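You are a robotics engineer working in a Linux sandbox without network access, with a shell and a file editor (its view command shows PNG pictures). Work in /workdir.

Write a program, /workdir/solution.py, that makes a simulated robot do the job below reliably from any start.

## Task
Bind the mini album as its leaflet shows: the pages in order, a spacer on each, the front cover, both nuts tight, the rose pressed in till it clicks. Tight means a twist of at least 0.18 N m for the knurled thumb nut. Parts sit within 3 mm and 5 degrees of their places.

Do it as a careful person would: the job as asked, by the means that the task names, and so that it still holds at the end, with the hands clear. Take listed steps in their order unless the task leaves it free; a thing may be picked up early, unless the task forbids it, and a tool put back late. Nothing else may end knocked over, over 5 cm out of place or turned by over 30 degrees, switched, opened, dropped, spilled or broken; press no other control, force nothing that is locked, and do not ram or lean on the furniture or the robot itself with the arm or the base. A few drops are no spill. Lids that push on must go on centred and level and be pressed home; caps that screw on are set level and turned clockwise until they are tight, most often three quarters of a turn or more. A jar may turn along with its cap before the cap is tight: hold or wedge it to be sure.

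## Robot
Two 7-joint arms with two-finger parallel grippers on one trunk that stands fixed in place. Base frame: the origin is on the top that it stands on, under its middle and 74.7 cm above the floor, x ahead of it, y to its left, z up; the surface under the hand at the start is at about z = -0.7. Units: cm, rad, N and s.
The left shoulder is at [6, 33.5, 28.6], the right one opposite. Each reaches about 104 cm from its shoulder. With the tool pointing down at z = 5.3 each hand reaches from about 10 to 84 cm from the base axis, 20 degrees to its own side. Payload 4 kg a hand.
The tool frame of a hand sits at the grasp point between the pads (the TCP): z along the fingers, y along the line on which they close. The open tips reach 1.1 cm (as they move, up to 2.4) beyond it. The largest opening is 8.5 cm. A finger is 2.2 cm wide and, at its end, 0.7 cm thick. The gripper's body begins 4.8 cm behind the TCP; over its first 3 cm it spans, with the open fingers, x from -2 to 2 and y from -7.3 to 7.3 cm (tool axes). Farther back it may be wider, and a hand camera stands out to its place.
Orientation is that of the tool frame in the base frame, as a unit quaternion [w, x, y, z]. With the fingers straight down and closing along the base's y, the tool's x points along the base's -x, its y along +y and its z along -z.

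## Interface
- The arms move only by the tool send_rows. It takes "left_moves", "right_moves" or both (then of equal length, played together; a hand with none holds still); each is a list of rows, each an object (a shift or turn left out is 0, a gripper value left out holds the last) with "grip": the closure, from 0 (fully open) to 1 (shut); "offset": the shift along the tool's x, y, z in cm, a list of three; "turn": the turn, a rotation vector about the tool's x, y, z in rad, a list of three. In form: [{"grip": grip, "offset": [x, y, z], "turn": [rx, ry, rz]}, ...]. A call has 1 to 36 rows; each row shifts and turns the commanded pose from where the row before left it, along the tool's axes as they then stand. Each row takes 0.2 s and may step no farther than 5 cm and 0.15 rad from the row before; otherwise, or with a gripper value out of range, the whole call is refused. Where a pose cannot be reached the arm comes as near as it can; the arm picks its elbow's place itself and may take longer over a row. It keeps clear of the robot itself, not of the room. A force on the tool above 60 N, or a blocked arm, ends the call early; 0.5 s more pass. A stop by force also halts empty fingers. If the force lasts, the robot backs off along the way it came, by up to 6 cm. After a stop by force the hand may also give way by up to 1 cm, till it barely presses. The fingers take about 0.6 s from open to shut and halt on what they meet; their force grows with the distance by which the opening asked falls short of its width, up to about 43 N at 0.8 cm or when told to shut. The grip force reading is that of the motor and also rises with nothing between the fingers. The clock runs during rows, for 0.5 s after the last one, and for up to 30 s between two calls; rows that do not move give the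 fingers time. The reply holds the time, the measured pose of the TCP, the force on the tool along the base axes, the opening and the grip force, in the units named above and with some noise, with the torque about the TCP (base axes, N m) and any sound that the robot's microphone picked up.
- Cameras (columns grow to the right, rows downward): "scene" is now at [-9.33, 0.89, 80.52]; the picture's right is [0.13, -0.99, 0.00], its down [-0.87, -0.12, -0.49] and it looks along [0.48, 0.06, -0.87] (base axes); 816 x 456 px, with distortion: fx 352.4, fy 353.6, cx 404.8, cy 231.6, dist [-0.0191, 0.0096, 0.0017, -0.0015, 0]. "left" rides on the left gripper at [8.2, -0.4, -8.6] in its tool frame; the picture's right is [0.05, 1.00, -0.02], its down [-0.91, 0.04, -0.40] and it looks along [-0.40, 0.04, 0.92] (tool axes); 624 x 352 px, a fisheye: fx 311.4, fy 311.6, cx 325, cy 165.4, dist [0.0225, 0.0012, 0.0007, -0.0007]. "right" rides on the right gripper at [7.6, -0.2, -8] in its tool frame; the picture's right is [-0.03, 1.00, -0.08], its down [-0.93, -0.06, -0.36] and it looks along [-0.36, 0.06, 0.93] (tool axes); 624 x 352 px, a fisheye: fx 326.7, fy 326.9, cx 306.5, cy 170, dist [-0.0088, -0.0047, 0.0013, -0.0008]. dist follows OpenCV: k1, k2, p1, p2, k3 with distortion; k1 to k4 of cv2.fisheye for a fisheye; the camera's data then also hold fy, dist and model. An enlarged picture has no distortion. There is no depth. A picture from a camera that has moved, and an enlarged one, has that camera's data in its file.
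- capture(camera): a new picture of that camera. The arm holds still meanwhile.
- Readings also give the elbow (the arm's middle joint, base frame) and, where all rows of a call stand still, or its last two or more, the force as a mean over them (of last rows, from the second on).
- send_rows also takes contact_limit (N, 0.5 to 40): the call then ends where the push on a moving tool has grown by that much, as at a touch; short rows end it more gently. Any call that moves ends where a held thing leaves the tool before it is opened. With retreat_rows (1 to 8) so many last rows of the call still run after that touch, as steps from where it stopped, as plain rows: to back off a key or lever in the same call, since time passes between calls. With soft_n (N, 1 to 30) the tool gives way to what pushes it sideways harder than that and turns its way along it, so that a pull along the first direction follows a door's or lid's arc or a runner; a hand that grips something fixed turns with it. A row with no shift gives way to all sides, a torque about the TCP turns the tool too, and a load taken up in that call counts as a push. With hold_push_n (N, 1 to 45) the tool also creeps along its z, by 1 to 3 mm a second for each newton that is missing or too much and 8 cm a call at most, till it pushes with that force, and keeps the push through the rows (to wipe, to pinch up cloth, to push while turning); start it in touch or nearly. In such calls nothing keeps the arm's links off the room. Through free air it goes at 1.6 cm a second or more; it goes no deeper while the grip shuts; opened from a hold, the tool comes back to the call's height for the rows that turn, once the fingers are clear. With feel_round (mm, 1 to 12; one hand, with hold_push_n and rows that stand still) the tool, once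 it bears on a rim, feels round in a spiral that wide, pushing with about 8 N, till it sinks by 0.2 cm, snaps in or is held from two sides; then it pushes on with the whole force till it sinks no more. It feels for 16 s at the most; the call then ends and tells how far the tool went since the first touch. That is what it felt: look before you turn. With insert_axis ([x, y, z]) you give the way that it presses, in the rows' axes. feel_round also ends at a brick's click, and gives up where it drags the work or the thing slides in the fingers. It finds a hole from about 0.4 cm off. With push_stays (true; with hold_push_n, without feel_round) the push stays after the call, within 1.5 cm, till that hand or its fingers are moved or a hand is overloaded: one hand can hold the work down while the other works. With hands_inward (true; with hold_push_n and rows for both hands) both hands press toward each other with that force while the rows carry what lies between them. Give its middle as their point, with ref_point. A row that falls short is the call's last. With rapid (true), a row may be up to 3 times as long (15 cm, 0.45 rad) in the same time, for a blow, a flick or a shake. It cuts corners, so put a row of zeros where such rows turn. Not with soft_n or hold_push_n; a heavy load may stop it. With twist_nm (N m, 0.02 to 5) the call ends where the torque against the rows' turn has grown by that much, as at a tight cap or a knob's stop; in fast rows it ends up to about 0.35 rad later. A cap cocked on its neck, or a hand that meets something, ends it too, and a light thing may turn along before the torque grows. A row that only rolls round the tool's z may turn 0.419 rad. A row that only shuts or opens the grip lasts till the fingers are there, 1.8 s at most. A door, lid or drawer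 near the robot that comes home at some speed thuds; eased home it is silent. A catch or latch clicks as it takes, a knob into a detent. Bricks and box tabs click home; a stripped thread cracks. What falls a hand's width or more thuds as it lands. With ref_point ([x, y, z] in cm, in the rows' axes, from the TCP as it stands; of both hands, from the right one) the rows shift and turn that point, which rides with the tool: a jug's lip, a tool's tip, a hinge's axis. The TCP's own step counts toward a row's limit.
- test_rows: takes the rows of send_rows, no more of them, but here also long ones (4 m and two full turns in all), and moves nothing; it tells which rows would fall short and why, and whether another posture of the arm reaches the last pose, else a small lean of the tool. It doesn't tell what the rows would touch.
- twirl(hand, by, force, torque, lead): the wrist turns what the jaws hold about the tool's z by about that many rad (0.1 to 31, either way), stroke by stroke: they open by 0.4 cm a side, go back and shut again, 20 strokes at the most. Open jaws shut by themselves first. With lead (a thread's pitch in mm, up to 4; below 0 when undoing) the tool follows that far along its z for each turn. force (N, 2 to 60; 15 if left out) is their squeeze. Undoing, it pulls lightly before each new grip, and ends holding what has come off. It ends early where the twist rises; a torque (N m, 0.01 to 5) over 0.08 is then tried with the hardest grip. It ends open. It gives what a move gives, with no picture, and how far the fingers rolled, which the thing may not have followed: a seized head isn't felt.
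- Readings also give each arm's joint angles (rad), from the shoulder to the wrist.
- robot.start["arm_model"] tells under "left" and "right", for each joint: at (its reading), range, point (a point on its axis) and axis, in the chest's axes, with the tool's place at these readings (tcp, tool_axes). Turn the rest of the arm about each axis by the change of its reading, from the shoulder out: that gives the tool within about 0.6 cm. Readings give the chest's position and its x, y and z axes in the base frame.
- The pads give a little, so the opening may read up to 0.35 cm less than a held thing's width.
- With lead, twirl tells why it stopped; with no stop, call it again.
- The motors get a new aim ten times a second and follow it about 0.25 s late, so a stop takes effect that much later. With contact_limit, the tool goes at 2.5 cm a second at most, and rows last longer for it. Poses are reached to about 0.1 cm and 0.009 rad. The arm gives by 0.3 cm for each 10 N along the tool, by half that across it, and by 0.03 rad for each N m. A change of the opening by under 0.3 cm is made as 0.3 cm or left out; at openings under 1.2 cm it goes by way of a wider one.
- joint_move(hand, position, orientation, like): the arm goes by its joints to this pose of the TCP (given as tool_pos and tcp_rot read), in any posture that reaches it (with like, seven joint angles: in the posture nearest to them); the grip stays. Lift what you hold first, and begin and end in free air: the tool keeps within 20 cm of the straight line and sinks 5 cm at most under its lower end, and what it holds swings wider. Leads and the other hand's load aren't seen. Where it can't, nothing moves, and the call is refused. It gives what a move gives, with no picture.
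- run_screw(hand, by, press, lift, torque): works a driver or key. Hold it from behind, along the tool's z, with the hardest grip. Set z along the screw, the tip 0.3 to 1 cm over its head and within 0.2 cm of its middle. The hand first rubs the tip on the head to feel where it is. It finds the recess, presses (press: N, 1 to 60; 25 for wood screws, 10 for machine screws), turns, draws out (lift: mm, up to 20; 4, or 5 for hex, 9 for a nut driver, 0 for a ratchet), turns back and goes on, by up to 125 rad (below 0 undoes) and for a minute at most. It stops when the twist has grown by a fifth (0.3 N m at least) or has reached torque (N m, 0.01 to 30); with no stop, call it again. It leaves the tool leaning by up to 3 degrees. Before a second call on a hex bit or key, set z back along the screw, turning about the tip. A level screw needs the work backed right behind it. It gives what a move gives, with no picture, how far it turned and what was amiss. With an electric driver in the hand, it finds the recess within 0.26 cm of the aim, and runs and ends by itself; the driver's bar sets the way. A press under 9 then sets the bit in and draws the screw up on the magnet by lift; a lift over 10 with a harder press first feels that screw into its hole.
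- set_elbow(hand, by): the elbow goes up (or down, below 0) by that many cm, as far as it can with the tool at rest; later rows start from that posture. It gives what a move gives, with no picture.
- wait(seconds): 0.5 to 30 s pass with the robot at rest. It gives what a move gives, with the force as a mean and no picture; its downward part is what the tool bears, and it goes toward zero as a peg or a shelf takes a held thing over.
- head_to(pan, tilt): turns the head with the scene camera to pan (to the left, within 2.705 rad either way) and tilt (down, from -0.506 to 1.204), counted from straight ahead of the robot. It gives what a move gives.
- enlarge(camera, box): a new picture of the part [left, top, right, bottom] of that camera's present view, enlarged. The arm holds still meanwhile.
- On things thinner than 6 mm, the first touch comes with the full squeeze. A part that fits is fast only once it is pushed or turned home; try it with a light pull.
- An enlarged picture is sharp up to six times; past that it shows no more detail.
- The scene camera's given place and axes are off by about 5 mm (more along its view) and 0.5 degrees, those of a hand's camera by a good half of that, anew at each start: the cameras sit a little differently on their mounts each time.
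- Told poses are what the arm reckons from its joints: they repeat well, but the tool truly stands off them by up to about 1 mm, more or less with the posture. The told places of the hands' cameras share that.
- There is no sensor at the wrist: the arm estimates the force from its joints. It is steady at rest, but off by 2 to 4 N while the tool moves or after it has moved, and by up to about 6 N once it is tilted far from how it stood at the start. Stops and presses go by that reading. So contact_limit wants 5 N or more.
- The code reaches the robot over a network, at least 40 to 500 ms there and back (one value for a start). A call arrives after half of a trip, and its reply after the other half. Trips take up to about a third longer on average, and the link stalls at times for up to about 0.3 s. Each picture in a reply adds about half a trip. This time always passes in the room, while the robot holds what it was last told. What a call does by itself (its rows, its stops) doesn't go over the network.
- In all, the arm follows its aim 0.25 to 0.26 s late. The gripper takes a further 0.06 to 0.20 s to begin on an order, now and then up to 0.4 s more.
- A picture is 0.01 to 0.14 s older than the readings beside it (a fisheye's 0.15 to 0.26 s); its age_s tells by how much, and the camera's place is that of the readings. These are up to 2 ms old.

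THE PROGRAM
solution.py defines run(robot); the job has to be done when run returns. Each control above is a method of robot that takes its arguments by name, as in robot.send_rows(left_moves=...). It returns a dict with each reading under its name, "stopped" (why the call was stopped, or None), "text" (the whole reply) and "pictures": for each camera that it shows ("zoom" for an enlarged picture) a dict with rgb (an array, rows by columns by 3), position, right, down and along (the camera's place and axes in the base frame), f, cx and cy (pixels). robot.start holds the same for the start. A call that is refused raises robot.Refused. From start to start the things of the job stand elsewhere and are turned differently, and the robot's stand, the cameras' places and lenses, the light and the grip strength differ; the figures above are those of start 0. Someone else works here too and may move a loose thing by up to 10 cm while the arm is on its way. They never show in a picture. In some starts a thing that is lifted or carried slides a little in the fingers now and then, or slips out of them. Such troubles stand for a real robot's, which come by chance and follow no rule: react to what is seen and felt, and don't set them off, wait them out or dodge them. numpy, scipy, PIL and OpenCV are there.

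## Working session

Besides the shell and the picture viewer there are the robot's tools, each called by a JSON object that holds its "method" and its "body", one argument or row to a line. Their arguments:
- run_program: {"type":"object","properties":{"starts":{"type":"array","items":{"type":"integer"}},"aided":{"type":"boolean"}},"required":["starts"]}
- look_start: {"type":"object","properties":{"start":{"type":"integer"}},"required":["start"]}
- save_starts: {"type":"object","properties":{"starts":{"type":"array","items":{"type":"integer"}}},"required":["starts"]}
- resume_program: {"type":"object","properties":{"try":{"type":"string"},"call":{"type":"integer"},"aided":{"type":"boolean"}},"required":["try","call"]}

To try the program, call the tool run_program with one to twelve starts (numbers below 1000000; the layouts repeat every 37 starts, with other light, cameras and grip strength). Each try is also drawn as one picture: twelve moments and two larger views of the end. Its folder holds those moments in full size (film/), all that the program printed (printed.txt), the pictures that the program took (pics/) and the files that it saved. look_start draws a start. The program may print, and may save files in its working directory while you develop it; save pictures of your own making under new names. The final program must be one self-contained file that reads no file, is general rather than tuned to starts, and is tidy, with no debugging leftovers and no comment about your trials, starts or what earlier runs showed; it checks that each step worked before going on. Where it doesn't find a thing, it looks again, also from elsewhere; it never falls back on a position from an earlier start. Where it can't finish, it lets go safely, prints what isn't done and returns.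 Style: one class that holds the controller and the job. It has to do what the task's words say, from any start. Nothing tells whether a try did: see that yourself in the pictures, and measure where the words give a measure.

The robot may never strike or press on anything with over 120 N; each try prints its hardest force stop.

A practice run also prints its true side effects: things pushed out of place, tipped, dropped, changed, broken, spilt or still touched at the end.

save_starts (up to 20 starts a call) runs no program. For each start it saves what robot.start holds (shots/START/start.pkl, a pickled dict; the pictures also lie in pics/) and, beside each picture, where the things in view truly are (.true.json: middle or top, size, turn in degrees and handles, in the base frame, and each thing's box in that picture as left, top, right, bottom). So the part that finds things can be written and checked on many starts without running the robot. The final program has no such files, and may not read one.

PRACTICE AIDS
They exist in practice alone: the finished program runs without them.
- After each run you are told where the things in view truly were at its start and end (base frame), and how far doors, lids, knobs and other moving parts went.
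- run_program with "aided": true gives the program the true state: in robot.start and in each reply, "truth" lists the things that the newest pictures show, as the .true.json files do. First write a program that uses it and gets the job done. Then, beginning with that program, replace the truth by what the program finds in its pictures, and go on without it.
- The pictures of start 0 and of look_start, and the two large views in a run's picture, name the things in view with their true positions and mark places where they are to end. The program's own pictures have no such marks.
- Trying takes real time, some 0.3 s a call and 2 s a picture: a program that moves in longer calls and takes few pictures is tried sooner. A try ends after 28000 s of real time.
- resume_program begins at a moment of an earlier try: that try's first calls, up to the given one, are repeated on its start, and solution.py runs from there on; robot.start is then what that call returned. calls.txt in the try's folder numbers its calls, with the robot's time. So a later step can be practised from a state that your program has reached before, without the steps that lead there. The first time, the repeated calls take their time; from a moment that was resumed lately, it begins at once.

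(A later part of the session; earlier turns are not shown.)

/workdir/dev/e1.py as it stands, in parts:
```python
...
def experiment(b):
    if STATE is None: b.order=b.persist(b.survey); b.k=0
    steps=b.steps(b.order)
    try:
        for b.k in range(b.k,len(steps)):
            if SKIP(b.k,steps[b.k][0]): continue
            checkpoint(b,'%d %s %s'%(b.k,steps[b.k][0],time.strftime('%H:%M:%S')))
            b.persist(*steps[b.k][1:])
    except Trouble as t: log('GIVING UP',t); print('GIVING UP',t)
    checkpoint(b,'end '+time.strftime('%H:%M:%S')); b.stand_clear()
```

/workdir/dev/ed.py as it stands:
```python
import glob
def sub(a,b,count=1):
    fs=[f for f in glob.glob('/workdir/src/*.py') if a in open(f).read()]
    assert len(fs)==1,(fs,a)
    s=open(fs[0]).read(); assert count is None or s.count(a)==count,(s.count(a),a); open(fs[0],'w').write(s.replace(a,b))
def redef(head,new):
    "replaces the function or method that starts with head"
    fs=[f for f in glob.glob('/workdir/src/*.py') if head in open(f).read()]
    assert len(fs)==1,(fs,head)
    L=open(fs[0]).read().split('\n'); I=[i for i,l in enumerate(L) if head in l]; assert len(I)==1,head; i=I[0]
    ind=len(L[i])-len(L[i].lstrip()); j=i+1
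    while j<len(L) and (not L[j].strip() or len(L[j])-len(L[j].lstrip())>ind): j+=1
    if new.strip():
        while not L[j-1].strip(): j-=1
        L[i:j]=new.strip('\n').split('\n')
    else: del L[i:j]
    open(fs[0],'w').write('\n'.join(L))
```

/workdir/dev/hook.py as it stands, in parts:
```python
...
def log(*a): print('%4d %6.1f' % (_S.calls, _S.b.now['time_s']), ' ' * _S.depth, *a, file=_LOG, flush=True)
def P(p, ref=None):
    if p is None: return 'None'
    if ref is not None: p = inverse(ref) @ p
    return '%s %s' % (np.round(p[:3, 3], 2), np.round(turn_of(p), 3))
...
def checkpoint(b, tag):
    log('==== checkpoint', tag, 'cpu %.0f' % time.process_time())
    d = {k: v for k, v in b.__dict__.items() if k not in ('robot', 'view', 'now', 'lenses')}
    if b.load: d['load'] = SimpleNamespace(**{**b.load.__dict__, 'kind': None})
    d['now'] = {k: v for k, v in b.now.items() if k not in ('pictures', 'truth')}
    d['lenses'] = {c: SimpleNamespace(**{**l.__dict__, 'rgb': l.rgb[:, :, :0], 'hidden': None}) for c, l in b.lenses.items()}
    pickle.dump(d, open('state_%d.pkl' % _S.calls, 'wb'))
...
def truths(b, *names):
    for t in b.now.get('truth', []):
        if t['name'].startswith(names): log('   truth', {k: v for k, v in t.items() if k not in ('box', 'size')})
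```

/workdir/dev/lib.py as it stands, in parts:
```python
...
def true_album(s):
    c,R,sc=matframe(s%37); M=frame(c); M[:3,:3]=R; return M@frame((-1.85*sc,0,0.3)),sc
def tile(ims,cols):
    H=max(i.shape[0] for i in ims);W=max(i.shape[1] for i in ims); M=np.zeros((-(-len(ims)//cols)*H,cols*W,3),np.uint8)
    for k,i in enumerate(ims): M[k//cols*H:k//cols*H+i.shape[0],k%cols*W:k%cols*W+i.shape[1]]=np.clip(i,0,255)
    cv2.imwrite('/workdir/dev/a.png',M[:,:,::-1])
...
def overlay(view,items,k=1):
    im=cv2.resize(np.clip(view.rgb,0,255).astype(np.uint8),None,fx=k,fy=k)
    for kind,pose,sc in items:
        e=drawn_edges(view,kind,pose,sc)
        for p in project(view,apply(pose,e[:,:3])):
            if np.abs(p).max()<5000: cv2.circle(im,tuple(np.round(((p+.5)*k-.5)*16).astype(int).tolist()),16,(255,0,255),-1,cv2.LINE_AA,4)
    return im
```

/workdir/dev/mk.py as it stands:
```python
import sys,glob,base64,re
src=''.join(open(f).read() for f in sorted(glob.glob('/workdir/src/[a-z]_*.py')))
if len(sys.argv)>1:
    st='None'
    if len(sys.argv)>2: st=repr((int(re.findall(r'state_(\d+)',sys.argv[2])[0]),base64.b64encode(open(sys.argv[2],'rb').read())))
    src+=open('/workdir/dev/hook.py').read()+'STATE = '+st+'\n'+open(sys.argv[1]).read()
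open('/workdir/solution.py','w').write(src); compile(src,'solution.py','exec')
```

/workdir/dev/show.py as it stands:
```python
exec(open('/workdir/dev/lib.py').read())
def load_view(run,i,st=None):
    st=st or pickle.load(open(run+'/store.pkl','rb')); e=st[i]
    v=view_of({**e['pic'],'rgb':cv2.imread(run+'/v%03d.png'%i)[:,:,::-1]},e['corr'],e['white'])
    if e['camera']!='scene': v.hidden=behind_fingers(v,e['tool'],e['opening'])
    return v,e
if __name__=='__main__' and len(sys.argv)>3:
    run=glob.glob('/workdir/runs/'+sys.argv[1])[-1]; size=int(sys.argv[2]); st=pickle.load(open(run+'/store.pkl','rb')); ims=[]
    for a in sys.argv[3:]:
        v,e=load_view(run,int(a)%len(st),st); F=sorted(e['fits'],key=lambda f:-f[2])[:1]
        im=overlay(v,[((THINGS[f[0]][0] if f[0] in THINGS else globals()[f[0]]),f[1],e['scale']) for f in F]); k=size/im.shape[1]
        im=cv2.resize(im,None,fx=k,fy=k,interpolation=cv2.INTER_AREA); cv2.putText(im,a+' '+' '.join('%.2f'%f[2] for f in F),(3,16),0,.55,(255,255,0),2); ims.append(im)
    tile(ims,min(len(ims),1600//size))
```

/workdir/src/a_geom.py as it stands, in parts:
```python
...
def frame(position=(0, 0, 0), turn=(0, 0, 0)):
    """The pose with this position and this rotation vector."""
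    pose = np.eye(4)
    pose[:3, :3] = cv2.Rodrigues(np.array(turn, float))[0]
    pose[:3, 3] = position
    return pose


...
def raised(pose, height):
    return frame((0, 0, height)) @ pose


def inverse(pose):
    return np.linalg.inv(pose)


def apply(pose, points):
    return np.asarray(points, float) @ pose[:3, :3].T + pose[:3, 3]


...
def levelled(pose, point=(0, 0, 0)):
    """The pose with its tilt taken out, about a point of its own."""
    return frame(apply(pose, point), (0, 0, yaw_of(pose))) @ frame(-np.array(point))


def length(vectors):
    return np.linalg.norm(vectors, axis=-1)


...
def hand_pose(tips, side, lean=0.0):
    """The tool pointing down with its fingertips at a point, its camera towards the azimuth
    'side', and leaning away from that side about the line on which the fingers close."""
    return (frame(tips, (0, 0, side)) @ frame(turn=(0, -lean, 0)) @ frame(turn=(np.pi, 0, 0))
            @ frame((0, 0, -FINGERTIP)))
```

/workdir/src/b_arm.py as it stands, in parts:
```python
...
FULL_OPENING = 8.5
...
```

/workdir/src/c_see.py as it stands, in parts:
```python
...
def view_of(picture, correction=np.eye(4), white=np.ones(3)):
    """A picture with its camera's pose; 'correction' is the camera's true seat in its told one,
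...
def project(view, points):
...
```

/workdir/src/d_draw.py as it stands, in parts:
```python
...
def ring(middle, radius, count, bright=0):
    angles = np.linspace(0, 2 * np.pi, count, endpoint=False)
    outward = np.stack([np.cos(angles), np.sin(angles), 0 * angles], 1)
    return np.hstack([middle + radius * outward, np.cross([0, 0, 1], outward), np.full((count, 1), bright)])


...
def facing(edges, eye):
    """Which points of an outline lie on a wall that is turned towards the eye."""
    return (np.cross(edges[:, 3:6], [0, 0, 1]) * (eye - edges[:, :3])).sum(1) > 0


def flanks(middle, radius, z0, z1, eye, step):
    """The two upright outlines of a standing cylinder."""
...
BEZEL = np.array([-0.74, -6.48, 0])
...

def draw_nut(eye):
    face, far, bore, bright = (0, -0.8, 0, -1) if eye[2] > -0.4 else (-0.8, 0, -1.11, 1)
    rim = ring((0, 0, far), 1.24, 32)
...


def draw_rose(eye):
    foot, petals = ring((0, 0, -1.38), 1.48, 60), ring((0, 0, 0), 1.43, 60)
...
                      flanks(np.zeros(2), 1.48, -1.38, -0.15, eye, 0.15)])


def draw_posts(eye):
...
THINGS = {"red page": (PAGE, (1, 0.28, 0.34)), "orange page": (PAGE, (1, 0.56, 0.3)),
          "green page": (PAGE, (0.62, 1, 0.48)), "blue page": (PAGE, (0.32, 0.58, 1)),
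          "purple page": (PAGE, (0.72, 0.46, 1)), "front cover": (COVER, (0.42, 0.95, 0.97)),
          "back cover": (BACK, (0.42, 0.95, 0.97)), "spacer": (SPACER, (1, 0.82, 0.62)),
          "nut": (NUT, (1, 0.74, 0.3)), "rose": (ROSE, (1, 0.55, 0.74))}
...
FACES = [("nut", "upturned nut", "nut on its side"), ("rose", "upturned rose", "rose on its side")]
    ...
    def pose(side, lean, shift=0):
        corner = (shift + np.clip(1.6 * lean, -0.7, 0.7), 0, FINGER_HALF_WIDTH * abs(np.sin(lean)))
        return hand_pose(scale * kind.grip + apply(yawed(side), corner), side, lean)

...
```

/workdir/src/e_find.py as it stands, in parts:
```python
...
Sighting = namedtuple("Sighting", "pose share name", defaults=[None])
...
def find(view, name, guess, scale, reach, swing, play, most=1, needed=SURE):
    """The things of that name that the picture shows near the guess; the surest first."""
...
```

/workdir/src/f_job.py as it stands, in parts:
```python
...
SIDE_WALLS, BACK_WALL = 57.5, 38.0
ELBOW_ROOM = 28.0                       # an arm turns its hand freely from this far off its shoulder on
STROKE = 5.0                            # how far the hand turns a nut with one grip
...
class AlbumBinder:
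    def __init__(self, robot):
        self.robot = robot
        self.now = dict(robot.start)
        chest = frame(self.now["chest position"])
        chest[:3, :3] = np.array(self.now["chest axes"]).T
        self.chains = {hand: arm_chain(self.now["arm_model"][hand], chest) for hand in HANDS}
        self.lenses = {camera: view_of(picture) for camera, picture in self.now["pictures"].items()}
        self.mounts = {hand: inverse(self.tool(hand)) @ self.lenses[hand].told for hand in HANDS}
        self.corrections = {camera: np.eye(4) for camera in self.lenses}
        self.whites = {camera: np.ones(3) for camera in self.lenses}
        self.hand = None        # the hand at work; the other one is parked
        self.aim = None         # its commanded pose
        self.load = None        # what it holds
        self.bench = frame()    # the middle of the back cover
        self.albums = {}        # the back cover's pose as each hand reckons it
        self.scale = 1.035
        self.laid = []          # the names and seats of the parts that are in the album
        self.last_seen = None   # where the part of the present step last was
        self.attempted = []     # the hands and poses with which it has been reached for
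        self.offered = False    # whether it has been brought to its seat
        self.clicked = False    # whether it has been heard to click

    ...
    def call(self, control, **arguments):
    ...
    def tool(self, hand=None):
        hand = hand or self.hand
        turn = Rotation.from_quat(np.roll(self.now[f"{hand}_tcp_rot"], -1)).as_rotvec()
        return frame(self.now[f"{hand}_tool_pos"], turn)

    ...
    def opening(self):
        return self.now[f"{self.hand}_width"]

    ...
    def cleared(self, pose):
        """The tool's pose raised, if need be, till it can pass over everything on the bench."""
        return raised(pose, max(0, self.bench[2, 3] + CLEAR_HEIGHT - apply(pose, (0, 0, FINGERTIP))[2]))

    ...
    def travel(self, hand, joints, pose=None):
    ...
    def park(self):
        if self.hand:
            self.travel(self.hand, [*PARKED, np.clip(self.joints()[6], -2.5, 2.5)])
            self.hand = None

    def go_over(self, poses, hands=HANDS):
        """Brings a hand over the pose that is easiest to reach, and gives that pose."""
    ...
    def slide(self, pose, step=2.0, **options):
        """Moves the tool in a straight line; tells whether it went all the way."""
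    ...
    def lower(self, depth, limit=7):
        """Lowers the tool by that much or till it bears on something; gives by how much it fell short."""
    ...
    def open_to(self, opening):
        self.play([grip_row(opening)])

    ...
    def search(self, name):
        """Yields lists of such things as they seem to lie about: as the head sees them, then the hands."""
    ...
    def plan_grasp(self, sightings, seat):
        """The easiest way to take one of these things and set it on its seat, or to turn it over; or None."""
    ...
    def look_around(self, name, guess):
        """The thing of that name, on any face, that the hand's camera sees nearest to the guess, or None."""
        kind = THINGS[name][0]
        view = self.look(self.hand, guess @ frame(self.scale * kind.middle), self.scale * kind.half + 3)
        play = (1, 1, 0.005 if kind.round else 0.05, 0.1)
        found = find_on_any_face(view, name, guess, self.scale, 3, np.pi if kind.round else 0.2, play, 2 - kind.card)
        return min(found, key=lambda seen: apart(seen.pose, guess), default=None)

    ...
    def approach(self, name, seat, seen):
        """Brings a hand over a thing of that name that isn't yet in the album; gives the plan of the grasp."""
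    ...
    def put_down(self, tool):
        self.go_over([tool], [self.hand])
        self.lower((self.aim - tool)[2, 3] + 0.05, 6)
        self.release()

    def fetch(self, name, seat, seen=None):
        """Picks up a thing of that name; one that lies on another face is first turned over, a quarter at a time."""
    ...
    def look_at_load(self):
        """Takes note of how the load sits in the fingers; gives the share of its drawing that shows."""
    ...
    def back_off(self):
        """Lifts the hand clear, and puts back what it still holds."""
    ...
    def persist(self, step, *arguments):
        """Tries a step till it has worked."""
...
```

View /workdir/runs/020_start95/film.png

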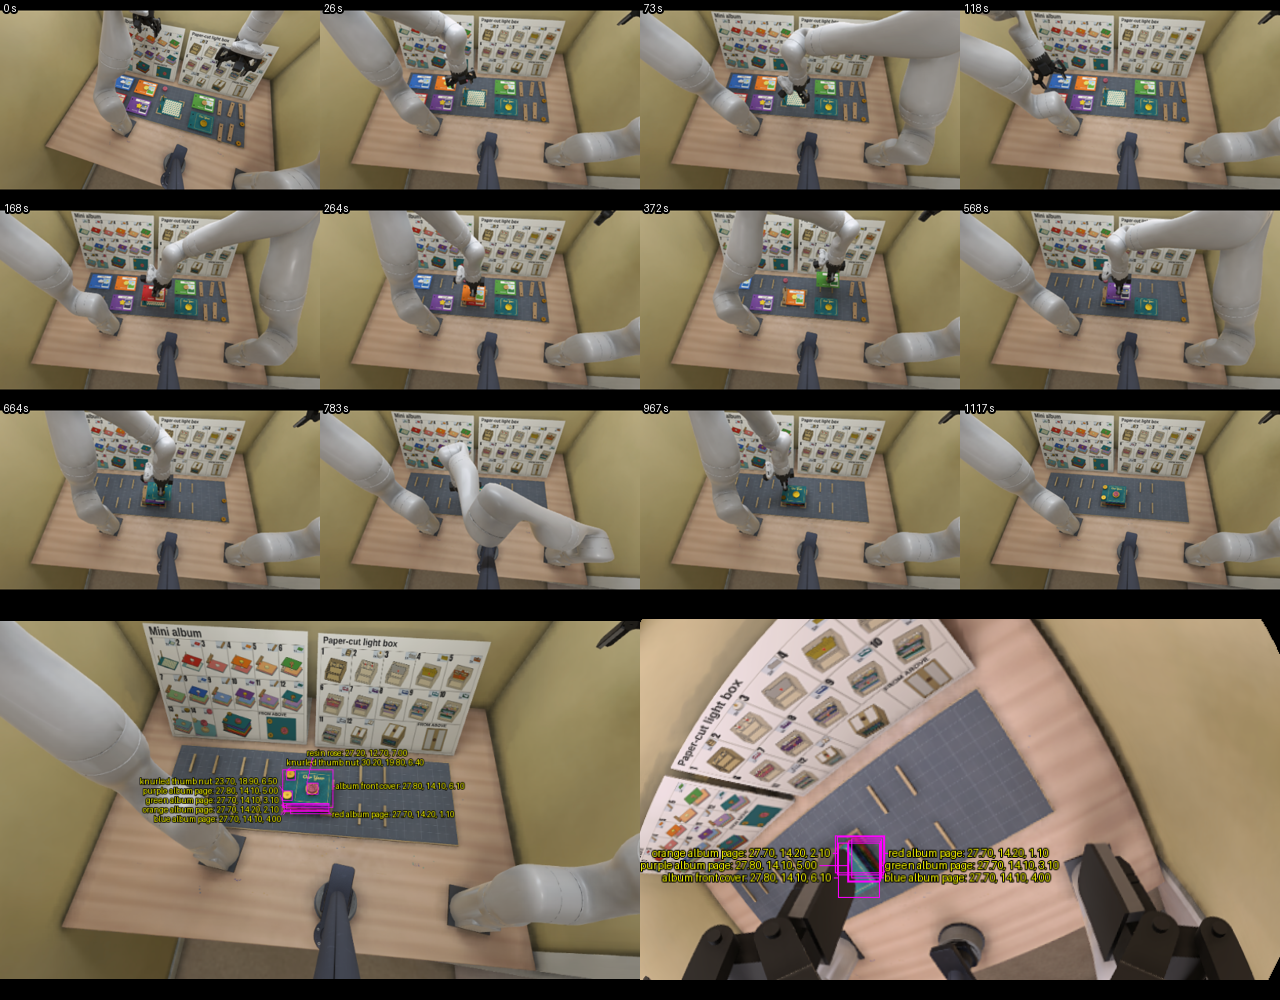

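```bash
cd /workdir && cat > /tmp/e.py <<'EOF'
exec(open('/workdir/dev/ed.py').read())
sub('ELBOW_ROOM = 32.0','ELBOW_ROOM = 28.0')
redef('def draw_nut(','''
def draw_nut(eye):
    face, far, bore, bright = (0, -0.8, 0, -1) if eye[2] > -0.4 else (-0.8, 0, -1.11, 1)
    rim = ring((0, 0, far), 1.24, 32)
    return np.vstack([ring((0, 0, face), 1.2, 48), ring((0, 0, bore), 0.308, 24, bright), rim[facing(rim, eye)],
                      flanks(np.zeros(2), 1.24, -0.8, 0, eye, 0.1 + 0.4 * abs(eye[2]) / length(eye))])
''')
redef('def draw_rose(','''
def draw_rose(eye):
    foot, petals = ring((0, 0, -1.38), 1.48, 60), ring((0, 0, 0), 1.43, 60)
    from_below = eye[2] < -1.38
    return np.vstack([foot[facing(foot, eye) | from_below], petals[facing(petals, eye) == from_below],
                      flanks(np.zeros(2), 1.48, -1.38, -0.15, eye, 0.15)])
''')
EOF
python3 /tmp/e.py; cat > dev/t5.py <<'EOF'
exec(open('/workdir/dev/show.py').read())
run='runs/020_start83'; st=pickle.load(open(run+'/store.pkl','rb'))
for i in (115,118,120,130):
    v,e=load_view(run,i,st); F=sorted(e['fits'],key=lambda f:-f[2]); print(i,e['camera'],[(f[0],round(f[2],2)) for f in F][:3])
    if not F: continue
    g=F[0][3]; t=time.process_time()
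    for n in FACES[0]: print('   ',n,[(round(s.share,2),(inverse(g)@s.pose)[:3,3].round(2)) for s in find(v,n,g,e['scale'],3,np.pi,(1,1,0.005,0.1),2,0.3)],'%.1f s'%(time.process_time()-t))
EOF
python3 dev/t5.py
```

```text
115 left [('NUT', 0.89)]
    nut [(np.float64(0.89), array([-0.25, -0.28, -0.91]))] 0.0 s
    upturned nut [(np.float64(0.55), array([-0.24, -0.26, -0.55]))] 0.1 s
    nut on its side [] 0.2 s
118 left [('NUT', 0.67)]
    nut [(np.float64(0.67), array([-0.31, -0.3 , -1.08]))] 0.0 s
    upturned nut [(np.float64(0.82), array([-0.31, -0.3 , -0.82]))] 0.1 s
    nut on its side [(np.float64(0.32), array([-0.05, -0.3 , -1.94]))] 0.3 s
120 right [('NUT', 0.8)]
    nut [(np.float64(0.8), array([ 0.27, -0.26, -0.8 ]))] 0.0 s
    upturned nut [(np.float64(0.5), array([ 0.09, -0.06,  0.03]))] 0.1 s
    nut on its side [(np.float64(0.33), array([-0.31,  0.13, -0.19]))] 0.3 s
130 left [('NUT', 0.64)]
    nut [(np.float64(0.66), array([-0.24, -0.23, -1.08]))] 0.0 s
    upturned nut [(np.float64(0.8), array([-0.24, -0.23, -0.81]))] 0.1 s
    nut on its side [(np.float64(0.32), array([ 0.31,  0.02, -0.95]))] 0.3 s
```

```bash
cd /workdir && cat > dev/t6.py <<'EOF'
exec(open('/workdir/dev/show.py').read())
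run='runs/020_start83'; st=pickle.load(open(run+'/store.pkl','rb')); ims=[]
for i,n in ((118,'upturned nut'),(130,'upturned nut'),(120,'nut')):
    v,e=load_view(run,i,st); F=sorted(e['fits'],key=lambda f:-f[2]); g=F[0][3]
    s=find(v,n,g,e['scale'],3,np.pi,(1,1,0.005,0.1),2,0.3)[0]
    im=overlay(v,[(THINGS[n][0],s.pose,e['scale'])],3); c=(project(v,s.pose[:3,3])*3).astype(int)
    ims.append(im[max(0,c[1]-230):c[1]+270,max(0,c[0]-250):c[0]+250])
tile(ims,3)
EOF
python3 dev/t6.py
```

```text
(no output)
```

View /workdir/dev/a.png

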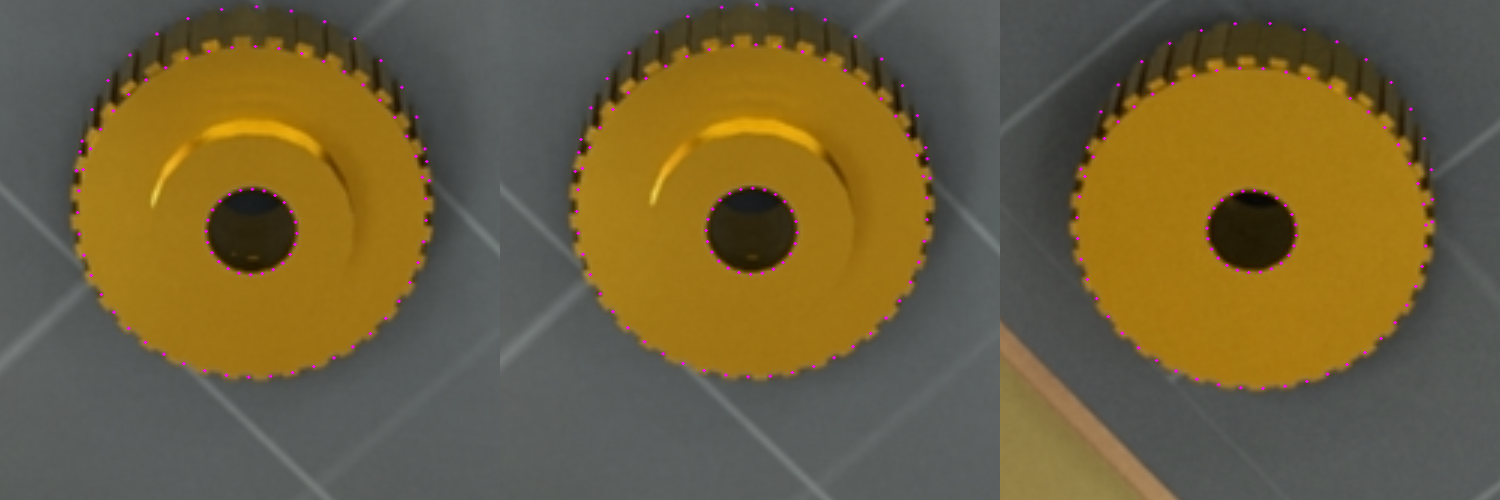

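```bash
cd /workdir && cat > /tmp/e.py <<'EOF'
exec(open('/workdir/dev/ed.py').read())
redef('def draw_nut(','''
def draw_nut(eye):
    from_below = eye[2] < -0.4
    face, far, bore, bright = (-0.8, 0, -1.11, 1) if from_below else (0, -0.8, 0, -1)
    rims = np.vstack([ring((0, 0, far), 1.24, 32), ring((0, 0, -1.11), 0.68, 20 * from_below)])
    return np.vstack([ring((0, 0, face), 1.2, 48), ring((0, 0, bore), 0.308, 24, bright), rims[facing(rims, eye)],
                      flanks(np.zeros(2), 1.24, -0.8, 0, eye, 0.1 + 0.4 * abs(eye[2]) / length(eye))])
''')
EOF
python3 /tmp/e.py; python3 dev/t5.py | cut -c1-70
sed '/^def experiment/,$d' dev/e1.py > dev/tip.py; cat >> dev/tip.py <<'EOF'
def all_truth(b,name):
    b.park(); b.lenses["scene"] = view_of(b.call("capture", camera="scene")["pictures"]["scene"]); truths(b,{'nut':'knurl','rose':'resin'}[name])
def blind(b,plan):
    kind=THINGS[plan.name][0]
    b.travel(plan.hand, plan.joints, b.cleared(plan.pose @ plan.grasp))
    b.open_to(b.scale*kind.width+1.2); b.slide(raised(plan.pose@plan.grasp,1.2)); b.lower(1.2,6); b.open_to(0)
    b.load=SimpleNamespace(name=plan.name,kind=kind,width=b.opening(),hold=inverse(b.tool())@plan.pose,home=b.aim,turn=0)
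    b.slide(b.cleared(b.aim),1.0); b.put_down(plan.goal); b.open_to(FULL_OPENING)
def tour(b,name,pose):
    b.look_around(name,pose)
    for side,lean in ((0,0),(1.6,0),(3.1,0),(-1.6,0)):
        try: b.go_over([hand_pose(pose[:3,3],side,lean)],[b.hand]); b.look_around(name,pose)
        except Trouble: pass
    all_truth(b,name)
    for found in islice(b.search(name),2): log('search v%d'%(_S.pics-1),[(s.name,round(float(s.share),2),P(s.pose)) for s in found])
def tip(b,name,times):
    kind=THINGS[name][0]; seat=np.array([3.2,0,7.])
    plan=b.approach(name,seat,None); pose=levelled(plan.pose)
    names=[f for f in FACES if name in f][0]
    plan=b.plan_grasp([Sighting(pose,1,names[1])],seat); blind(b,plan)
    part=plan.goal@inverse(plan.grasp); log('now',P(part))
    top=part[:3,2]; mid=apply(part,(0,0,-b.scale*{'nut':0.4,'rose':0.69}[name])); pose=frame((*mid[:2],pose[2,3]),(0,0,np.arctan2(top[1],top[0])))
    tour(b,name,pose)
    if times==2:
        plan=b.plan_grasp([Sighting(pose,1,names[2])],seat); blind(b,plan); tour(b,name,pose)
    return pose
def experiment(b):
    if STATE is None: b.order=b.persist(b.survey); b.k=0
    times=1+(b.bench[1,3]>0)
    for name in ('nut','rose'):
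        checkpoint(b,name)
        try:
            pose=tip(b,name,times); checkpoint(b,'right '+name); b.attempted=[]
            seat=np.array([3.2,0,7.]) if name=='nut' else BEZEL+(0,0,7)
            b.go_over([hand_pose(pose[:3,3],s) for s in (0,1.6,3.1,-1.6)]); b.open_to(FULL_OPENING); seen=b.look_around(name,pose)
            b.fetch(name,seat,seen); b.look_at_load(); b.put_down(b.load.home)
        except Trouble as t:
            log('GIVING UP',t)
            try: b.back_off()
            except Trouble: pass
        all_truth(b,name)
EOF
python3 dev/mk.py dev/tip.py; cat > /tmp/q.py <<'EOF'
exec(open('/workdir/dev/lib.py').read())
print([(s,round(true_album(s)[0][1,3]-5)) for s in range(37)])
EOF
python3 /tmp/q.py
```

```text
115 left [('NUT', 0.89)]
    nut [(np.float64(0.89), array([-0.25, -0.28, -0.91]))] 0.0 s
    upturned nut [(np.float64(0.5), array([-0.24, -0.26, -0.55]))] 0.1
    nut on its side [] 0.3 s
118 left [('NUT', 0.67)]
    nut [(np.float64(0.67), array([-0.31, -0.3 , -1.08]))] 0.0 s
    upturned nut [(np.float64(0.81), array([-0.3 , -0.3 , -0.81]))] 0.
    nut on its side [(np.float64(0.3), array([-0.25,  0.71, -0.53]))] 
120 right [('NUT', 0.8)]
    nut [(np.float64(0.8), array([ 0.27, -0.26, -0.8 ]))] 0.0 s
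    upturned nut [(np.float64(0.45), array([ 0.09, -0.06,  0.03]))] 0.
    nut on its side [] 0.3 s
130 left [('NUT', 0.64)]
    nut [(np.float64(0.66), array([-0.24, -0.23, -1.08]))] 0.0 s
    upturned nut [(np.float64(0.81), array([-0.24, -0.23, -0.81]))] 0.
    nut on its side [(np.float64(0.31), array([-0.19,  0.79, -0.51]))]
[(0, 3), (1, -25), (2, 1), (3, -10), (4, -8), (5, 2), (6, -1), (7, 11), (8, 7), (9, 12), (10, 11), (11, -5), (12, 11), (13, 6), (14, -11), (15, 9), (16, 4), (17, 5), (18, 9), (19, 1), (20, -4), (21, 9), (22, 4), (23, -7), (24, 4), (25, -7), (26, 7), (27, -12), (28, 8), (29, -10), (30, -3), (31, -4), (32, -1), (33, 4), (34, 1), (35, -11), (36, 5)]
```

{"method": "run_program", "body": {
  "starts": [0,3],
  "aided": true
}}

```text
start 0: the program ran to its end; ended at 690 s after 344 calls; force stops 0; side effects: none; picture: runs/021_start0/film.png
truly, at the start (base frame, cm): red album page middle [33.1, 42.1, 1.3], turned -99.0 degrees; spine spacer middle [36.1, -20.2, 0.5], turned 79.0 degrees; orange album page middle [43.5, 24.5, 1.3], turned -99.0 degrees; spine spacer middle [35.8, -27.9, 0.5], turned 79.0 degrees; green album page middle [37.9, -11.1, 1.3], turned -99.0 degrees; spine spacer middle [33.7, -32.8, 0.5], turned 82.0 degrees; blue album page middle [45.9, 40.0, 1.3], turned -99.0 degrees; spine spacer middle [24.8, -20.4, 0.5], turned -108.0 degrees; purple album page middle [30.7, 26.5, 1.3], turned -99.0 degrees; spine spacer middle [23.6, -25.6, 0.5], turned 88.0 degrees; album front cover middle [25.1, -9.6, 1.4], turned -90.0 degrees; knurled thumb nut middle [25.1, -33.1, 0.6], turned -128.0 degrees; knurled thumb nut middle [20.2, -30.5, 0.6], turned 24.0 degrees; resin rose middle [44.5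, 12.7, 1.0], turned -99.0 degrees; light box leaflet middle [57.1, -18.6, 13.3], turned -99.0 degrees; album leaflet middle [63.4, 27.2, 13.3], turned -99.0 degrees
truly, at the end (base frame, cm): red album page middle [33.1, 42.1, 1.3], turned -99.0 degrees; spine spacer middle [36.1, -20.2, 0.5], turned 79.0 degrees; orange album page middle [43.5, 24.5, 1.3], turned -99.0 degrees; spine spacer middle [35.8, -27.9, 0.5], turned 79.0 degrees; green album page middle [37.9, -11.1, 1.3], turned -99.0 degrees; spine spacer middle [33.7, -32.8, 0.5], turned 82.0 degrees; blue album page middle [45.9, 40.0, 1.3], turned -99.0 degrees; spine spacer middle [24.8, -20.4, 0.5], turned -108.0 degrees; purple album page middle [30.7, 26.5, 1.3], turned -99.0 degrees; spine spacer middle [23.6, -25.6, 0.5], turned 88.0 degrees; album front cover middle [25.1, -9.6, 1.4], turned -90.0 degrees; knurled thumb nut middle [25.0, -33.1, 0.6], turned -128.0 degrees; knurled thumb nut middle [19.7, -31.5, 1.2], turned 126.0 degrees; resin rose middle [44.6, 14.3, 1.0], turned -101.0 degrees

start 3: the program ran to its end; ended at 663 s after 359 calls; force stops 0; side effects: none; picture: runs/021_start3/film.png
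truly, at the start (base frame, cm): red album page middle [21.6, 27.5, 1.1], turned -81.0 degrees; spine spacer middle [44.5, -34.3, 0.3], turned 97.0 degrees; orange album page middle [36.9, 14.0, 1.1], turned -81.0 degrees; spine spacer middle [44.7, -39.0, 0.3], turned 92.0 degrees; green album page middle [42.7, -21.7, 1.1], turned -81.0 degrees; spine spacer middle [44.9, -44.2, 0.3], turned 98.0 degrees; blue album page middle [34.4, 29.6, 1.1], turned -81.0 degrees; spine spacer middle [31.7, -34.8, 0.3], turned 99.0 degrees; purple album page middle [24.1, 11.9, 1.1], turned -81.0 degrees; spine spacer middle [32.0, -39.7, 0.3], turned 104.0 degrees; album front cover middle [28.7, -24.5, 1.2], turned -71.0 degrees; knurled thumb nut middle [35.5, -47.4, 0.5], turned 44.0 degrees; knurled thumb nut middle [31.0, -45.7, 0.5], turned 77.0 degrees; resin rose middle [41.5, 3.0, 0.8], turned -81.0 degrees; album leaflet middle [54.6, 23.0, 12.9], turned -81.0 degrees; light box leaflet middle [63.3, -22.8, 12.9], turned -81.0 degrees
truly, at the end (base frame, cm): red album page middle [21.6, 27.5, 1.1], turned -81.0 degrees; spine spacer middle [44.5, -34.3, 0.3], turned 97.0 degrees; orange album page middle [36.9, 14.0, 1.1], turned -81.0 degrees; spine spacer middle [44.7, -39.0, 0.3], turned 92.0 degrees; green album page middle [50.5, -16.0, 3.5], turned -167.0 degrees; spine spacer middle [44.9, -44.2, 0.3], turned 98.0 degrees; blue album page middle [34.4, 29.6, 1.1], turned -81.0 degrees; spine spacer middle [31.7, -34.8, 0.3], turned 99.0 degrees; purple album page middle [24.1, 11.9, 1.1], turned -81.0 degrees; spine spacer middle [32.0, -39.7, 0.3], turned 104.0 degrees; album front cover middle [28.7, -24.5, 1.2], turned -71.0 degrees; knurled thumb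 nut middle [35.4, -47.4, 0.5], turned 45.0 degrees; knurled thumb nut middle [31.4, -46.8, 1.1], turned -170.0 degrees; resin rose middle [41.6, 2.1, 1.4], turned 4.0 degrees; album leaflet middle [54.6, 23.0, 12.9], turned -81.0 degrees
```

```bash
cd /workdir && cat dev/lg.sh; sed -n '/checkpoint nut/,$p' runs/021_start0/log.txt | dev/lg.sh 175 | head -64
```

```text
#!/bin/bash
# compact log filter
sed -E "s/the force on the tool changed by as much as was asked.*got\"/TOUCH/; s/\{'name': '//; s/'centre'://; s/'foot_top_z'/z/; s/ +/ /g; s/'//g; s/; the commanded pose is now the measured one//; s/knurled thumb //; s/album front //; s/\[ /[/g" | cut -c1-${1:-230}
 60 105.5 ==== checkpoint nut cpu 5
 62 109.5 plan 2 left cost 3.9 side 0.79 lean 0.00 shift -0.0 turn 0.00 [-6.41 -44.97 1.07] [-0.003 -0.004 -0.001]
 67 120.0 look_at v19 nut [0.83, 0.49, 0.32, 0.3, 0.18, 0.15, 0.16] [0.27 -0.1 -0.17] [-0. -0.001 -0. ] | album: [-6.14 -45.07 0.9 ] [-0.003 -0.005 -0.001] 
 67 120.0 plan 1 FORCED turn of upturned nut right cost 14.4 side -1.57 lean 1.00 shift 0.0 turn 1.57 [-6.07 -45.08 0.87] [0. 0. -0.]
 73 135.7 lower 1.20 short 0.00 [1.7, -0.3, 2.1] err [-0.029 -0.001 0.024]
 74 137.1 shut 2.4 42.8 [1.9, -0.2, 2.2]
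 78 153.4 lower 8.57 short 0.00 [1.1, -0.9, 1.0] err [-0.017 0.028 -0.022]
 81 157.9 now [20.16 -31.13 1.57] [0.168 2.139 2.141]
 83 159.2 look_at v20 nut on its side [0.48, 0.54, 0.46, 0.51, 0.79, 0.3, 0.35, 0.31, 0.33] [-0.11 -0.09 -0.11] [0.003 -0. 3.133] | album: [-5.99 -46.22 0.76] [-0.001 -0.001 -
 85 164.0 truth nut, [25.1, -33.1, 0.6], yaw: -128.0, tilt: 0, z: [0.1, 1.2]}
 85 164.0 truth nut, [20.2, -31.8, 1.2], yaw: 171.0, tilt: 90, z: [-0.4, 2.8]}
 86 164.0 search v21 [(nut, 0.96, [25.08 -33.14 0.77] [-0.002 -0.002 -0.156]), (nut on its side, 0.8, [20.3 -31.78 0.58] [-0.004 0.005 1.397])]
 87 164.0 search v22 []
 87 164.0 plan 1 FORCED turn of nut on its side left cost 48.2 side 3.14 lean -0.05 shift -0.0 turn 2.36 [-6.14 -46.11 0.9 ] [0. 0. 1.57]
 92 183.5 lower 1.20 short 0.00 [-1.6, -0.2, 0.1] err [-0.018 -0.048 0.023]
 93 184.8 shut 2.4 42.6 [-1.4, -0.3, 0.0]
 99 201.2 lower 8.24 short 0.00 [2.1, -0.2, 0.9] err [-0.001 -0.021 -0.016]
 104 207.4 look_at v23 nut [0.7, 0.68, 0.13, 0.2, 0.3] None | album: None 
 110 222.8 look_at v24 upturned nut [0.67, 0.81, 0.31, 0.42, 0.15] [0.67 -0.74 0.04] [0.002 0.001 0. ] | album: [-5.4 -45.44 0.94] [0.001 0.003 1.57 ] MOVED face
 113 230.3 look_at v25 upturned nut [0.66, 0.79, 0.32, 0.19, 0.29, 0.13] [0.72 -0.68 -0. ] [-0. 0.004 -0.001] | album: [-5.47 -45.39 0.9 ] [-0.003 0.003 1.569] MOVED face
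 116 242.2 look_at v26 upturned nut [0.69, 0.8, 0.3, 0.35, 0.38, 0.28] [0.6 -0.68 0.05] [0.001 -0.004 0.001] | album: [-5.46 -45.51 0.95] [0.004 -0.002 1.57 ] MOVED face
 119 248.8 truth nut, [25.1, -33.1, 0.6], yaw: -128.0, tilt: 0, z: [0.1, 1.2]}
 119 248.8 truth nut, [20.9, -31.0, 0.6], yaw: 93.0, tilt: 180, z: [0.1, 1.2]}
 120 248.8 search v27 [(nut, 0.95, [25.03 -33.1 0.87] [-0.002 -0.002 -0.156]), (upturned nut, 0.95, [20.8 -30.91 1.14] [-0. -0.003 -0.156])]
 121 248.8 search v28 []
 121 248.8 ==== checkpoint right nut cpu 20
 126 262.6 look_at v29 upturned nut [0.7, 0.78, 0.35, 0.31, 0.28, 0.26, 0.21] [0.59 -0.68 0.02] [0.001 -0.003 0. ] | album: [-5.46 -45.52 0.93] [0.004 -0.002 1.57 ] MOVED face
 126 262.6 plan 1 FORCED turn of upturned nut left cost 12.8 side 3.14 lean 1.00 shift 1.3 turn 5.50 [-5.46 -45.52 0.93] [0.004 -0.002 1.57 ]
 134 276.4 look_at v30 upturned nut [0.62, 0.78, 0.2, 0.3, 0.42] [0.07 -0. 0.01] [0.001 0.001 -0. ] | album: [-5.46 -45.45 0.94] [0.003 -0. 1.57 ] 
 138 281.2 look_at v31 upturned nut [0.82] [0.01 -0.02 -0.06] [0.002 0.003 -0. ] | album: [-5.44 -45.45 0.88] [0.002 0.004 1.57 ]
 140 284.8 lower 1.20 short 0.00 [0.6, -0.5, -0.5] err [0.007 0. -0.023]
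 141 286.0 shut 2.36 42.0 [0.8, -0.9, -0.2]
 148 303.9 lower 8.55 short 0.00 [0.7, -0.7, -0.5] err [-0.072 0.027 -0.055]
 153 309.4 look_at v32 nut on its side [0.57, 0.39, 0.74, 0.26, 0.29, 0.32, 0.33] [-0.83 1.2 -0.26] [0. 0.001 -0.795] | album: [-6.66 -46.28 0.68] [0.002 0.002 0.775] MOVED fa
 153 309.4 plan NONE [(nut on its side, [19.56 -31.62 1.04] [0.002 0.001 0.62 ])]
 155 314.0 plan 1 left cost 4.5 side 0.00 lean 0.00 shift 0.0 turn 1.57 [-1. -46.91 0.49] [-0.001 -0.003 -0.001]
 161 326.4 look_at v34 nut [0.9, 0.61, 0.18, 0.22] [0.02 -0.02 0.39] [0. 0.002 -0. ] | album: [-0.98 -46.92 0.89] [-0.001 -0.001 -0.001] 
 165 331.2 look_at v35 nut [0.92] [-0.02 -0. -0.07] [0. 0.002 -0. ] | album: [-1. -46.93 0.81] [-0.001 0.002 -0.001]
 167 334.8 lower 1.20 short 0.00 [1.0, 1.7, 1.5] err [0.017 0.004 -0.031]
 168 335.9 shut 2.36 42.6 [1.2, 1.1, 0.7]
 171 339.9 look_at v36 nut [0.88, 0.17] [-0.08 -0.02 -0.03] [-0.002 -0.006 -0. ] | album: [-1.01 -46.92 9.87] [-0.002 -0.006 -0.001]
 173 346.7 lower 9.07 short 0.00 [0.4, -0.2, 1.9] err [-0.023 0.034 0.059]
 179 357.2 truth nut, [25.0, -33.1, 0.6], yaw: -128.0, tilt: 0, z: [0.1, 1.2]}
 179 357.2 truth nut, [19.7, -31.5, 1.2], yaw: 126.0, tilt: 90, z: [-0.3, 2.7]}
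 179 357.2 ==== checkpoint rose cpu 26
 180 357.2 plan 2 right cost 1.8 side 2.36 lean 0.00 shift -0.0 turn 0.00 [10.86 1.13 0.99] [0.003 -0.001 0.089]
 184 366.2 look_at v38 rose [0.91, 0.85, 0.51] [0.28 0.18 0.16] [-0.002 0. 0.001] | album: [11.13 1.34 1.15] [0.001 -0. 0.09 ] 
 184 366.2 plan 1 FORCED turn of upturned rose left cost 16.6 side -1.57 lean 1.00 shift 0.0 turn 4.71 [11.09 1.33 1.18] [0. 0. 0.09]
 189 386.3 lower 1.20 short 0.00 [2.4, -2.3, -2.0] err [-0.007 -0.025 -0.027]
 190 388.1 shut 2.92 42.8 [2.3, -2.4, -1.6]
 199 407.6 lower 8.56 short 0.00 [-1.7, 0.4, 0.8] err [0.027 0.037 -0.033]
 202 412.1 now [44.5 13.03 1.58] [1.569 -0.052 -0.052]
 204 413.3 look_at v39 rose on its side [0.58, 0.36, 0.43, 0.51, 0.4, 0.39, 0.92, 0.33] [-0.03 0.03 -0.13] [-0.001 -0. -3.134] | album: [11.02 2.42 1.05] [0.001 -0.001 1.668] 
 208 425.4 look_at v40 rose [0.3, 0.4, 0.66, 0.43] None | album: None 
 214 435.2 look_at v41 rose [0.34, 0.19, 0.5] None | album: None 
 221 454.9 look_at v42 rose [0.41, 0.41, 0.64] None | album: None 
 223 459.2 truth resin rose, [44.6, 13.6, 1.5], yaw: 177.0, tilt: 90, z: [-0.1, 3.2]}
 224 459.2 search v43 [(rose, 0.91, [38.2 -11.72 0.66] [-0.005 0.003 -0.047]), (rose on its side, 0.83, [44.51 13.74 0.98] [0.003 -0.003 1.583])]
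 225 459.2 search v44 [(rose on its side, 0.86, [44.38 13.64 1.13] [-0.006 0.007 1.512])]
 225 459.2 plan 1 FORCED turn of rose on its side left cost 13.6 side 0.00 lean 1.00 shift -1.3 turn 0.00 [10.99 2.38 1.18] [0. 0. -1.481]
 229 474.6 lower 1.20 short 0.00 [2.7, -0.8, -0.4] err [-0.027 -0.019 0.003]
 230 476.4 shut 2.92 43.2 [2.5, -0.8, -0.4]
 239 495.8 lower 8.56 short 0.00 [-1.4, 1.4, 0.1] err [-0.022 0.024 -0.013]
 244 501.4 look_at v45 upturned rose [0.62, 0.39, 0.86, 0.29, 0.3, 0.54] [-0.84 -0.02 -0.2 ] [-0.001 0. 0.001] | album: [10.9 3.21 0.98] [-0.001 0.001 -1.481] MOVED face
```

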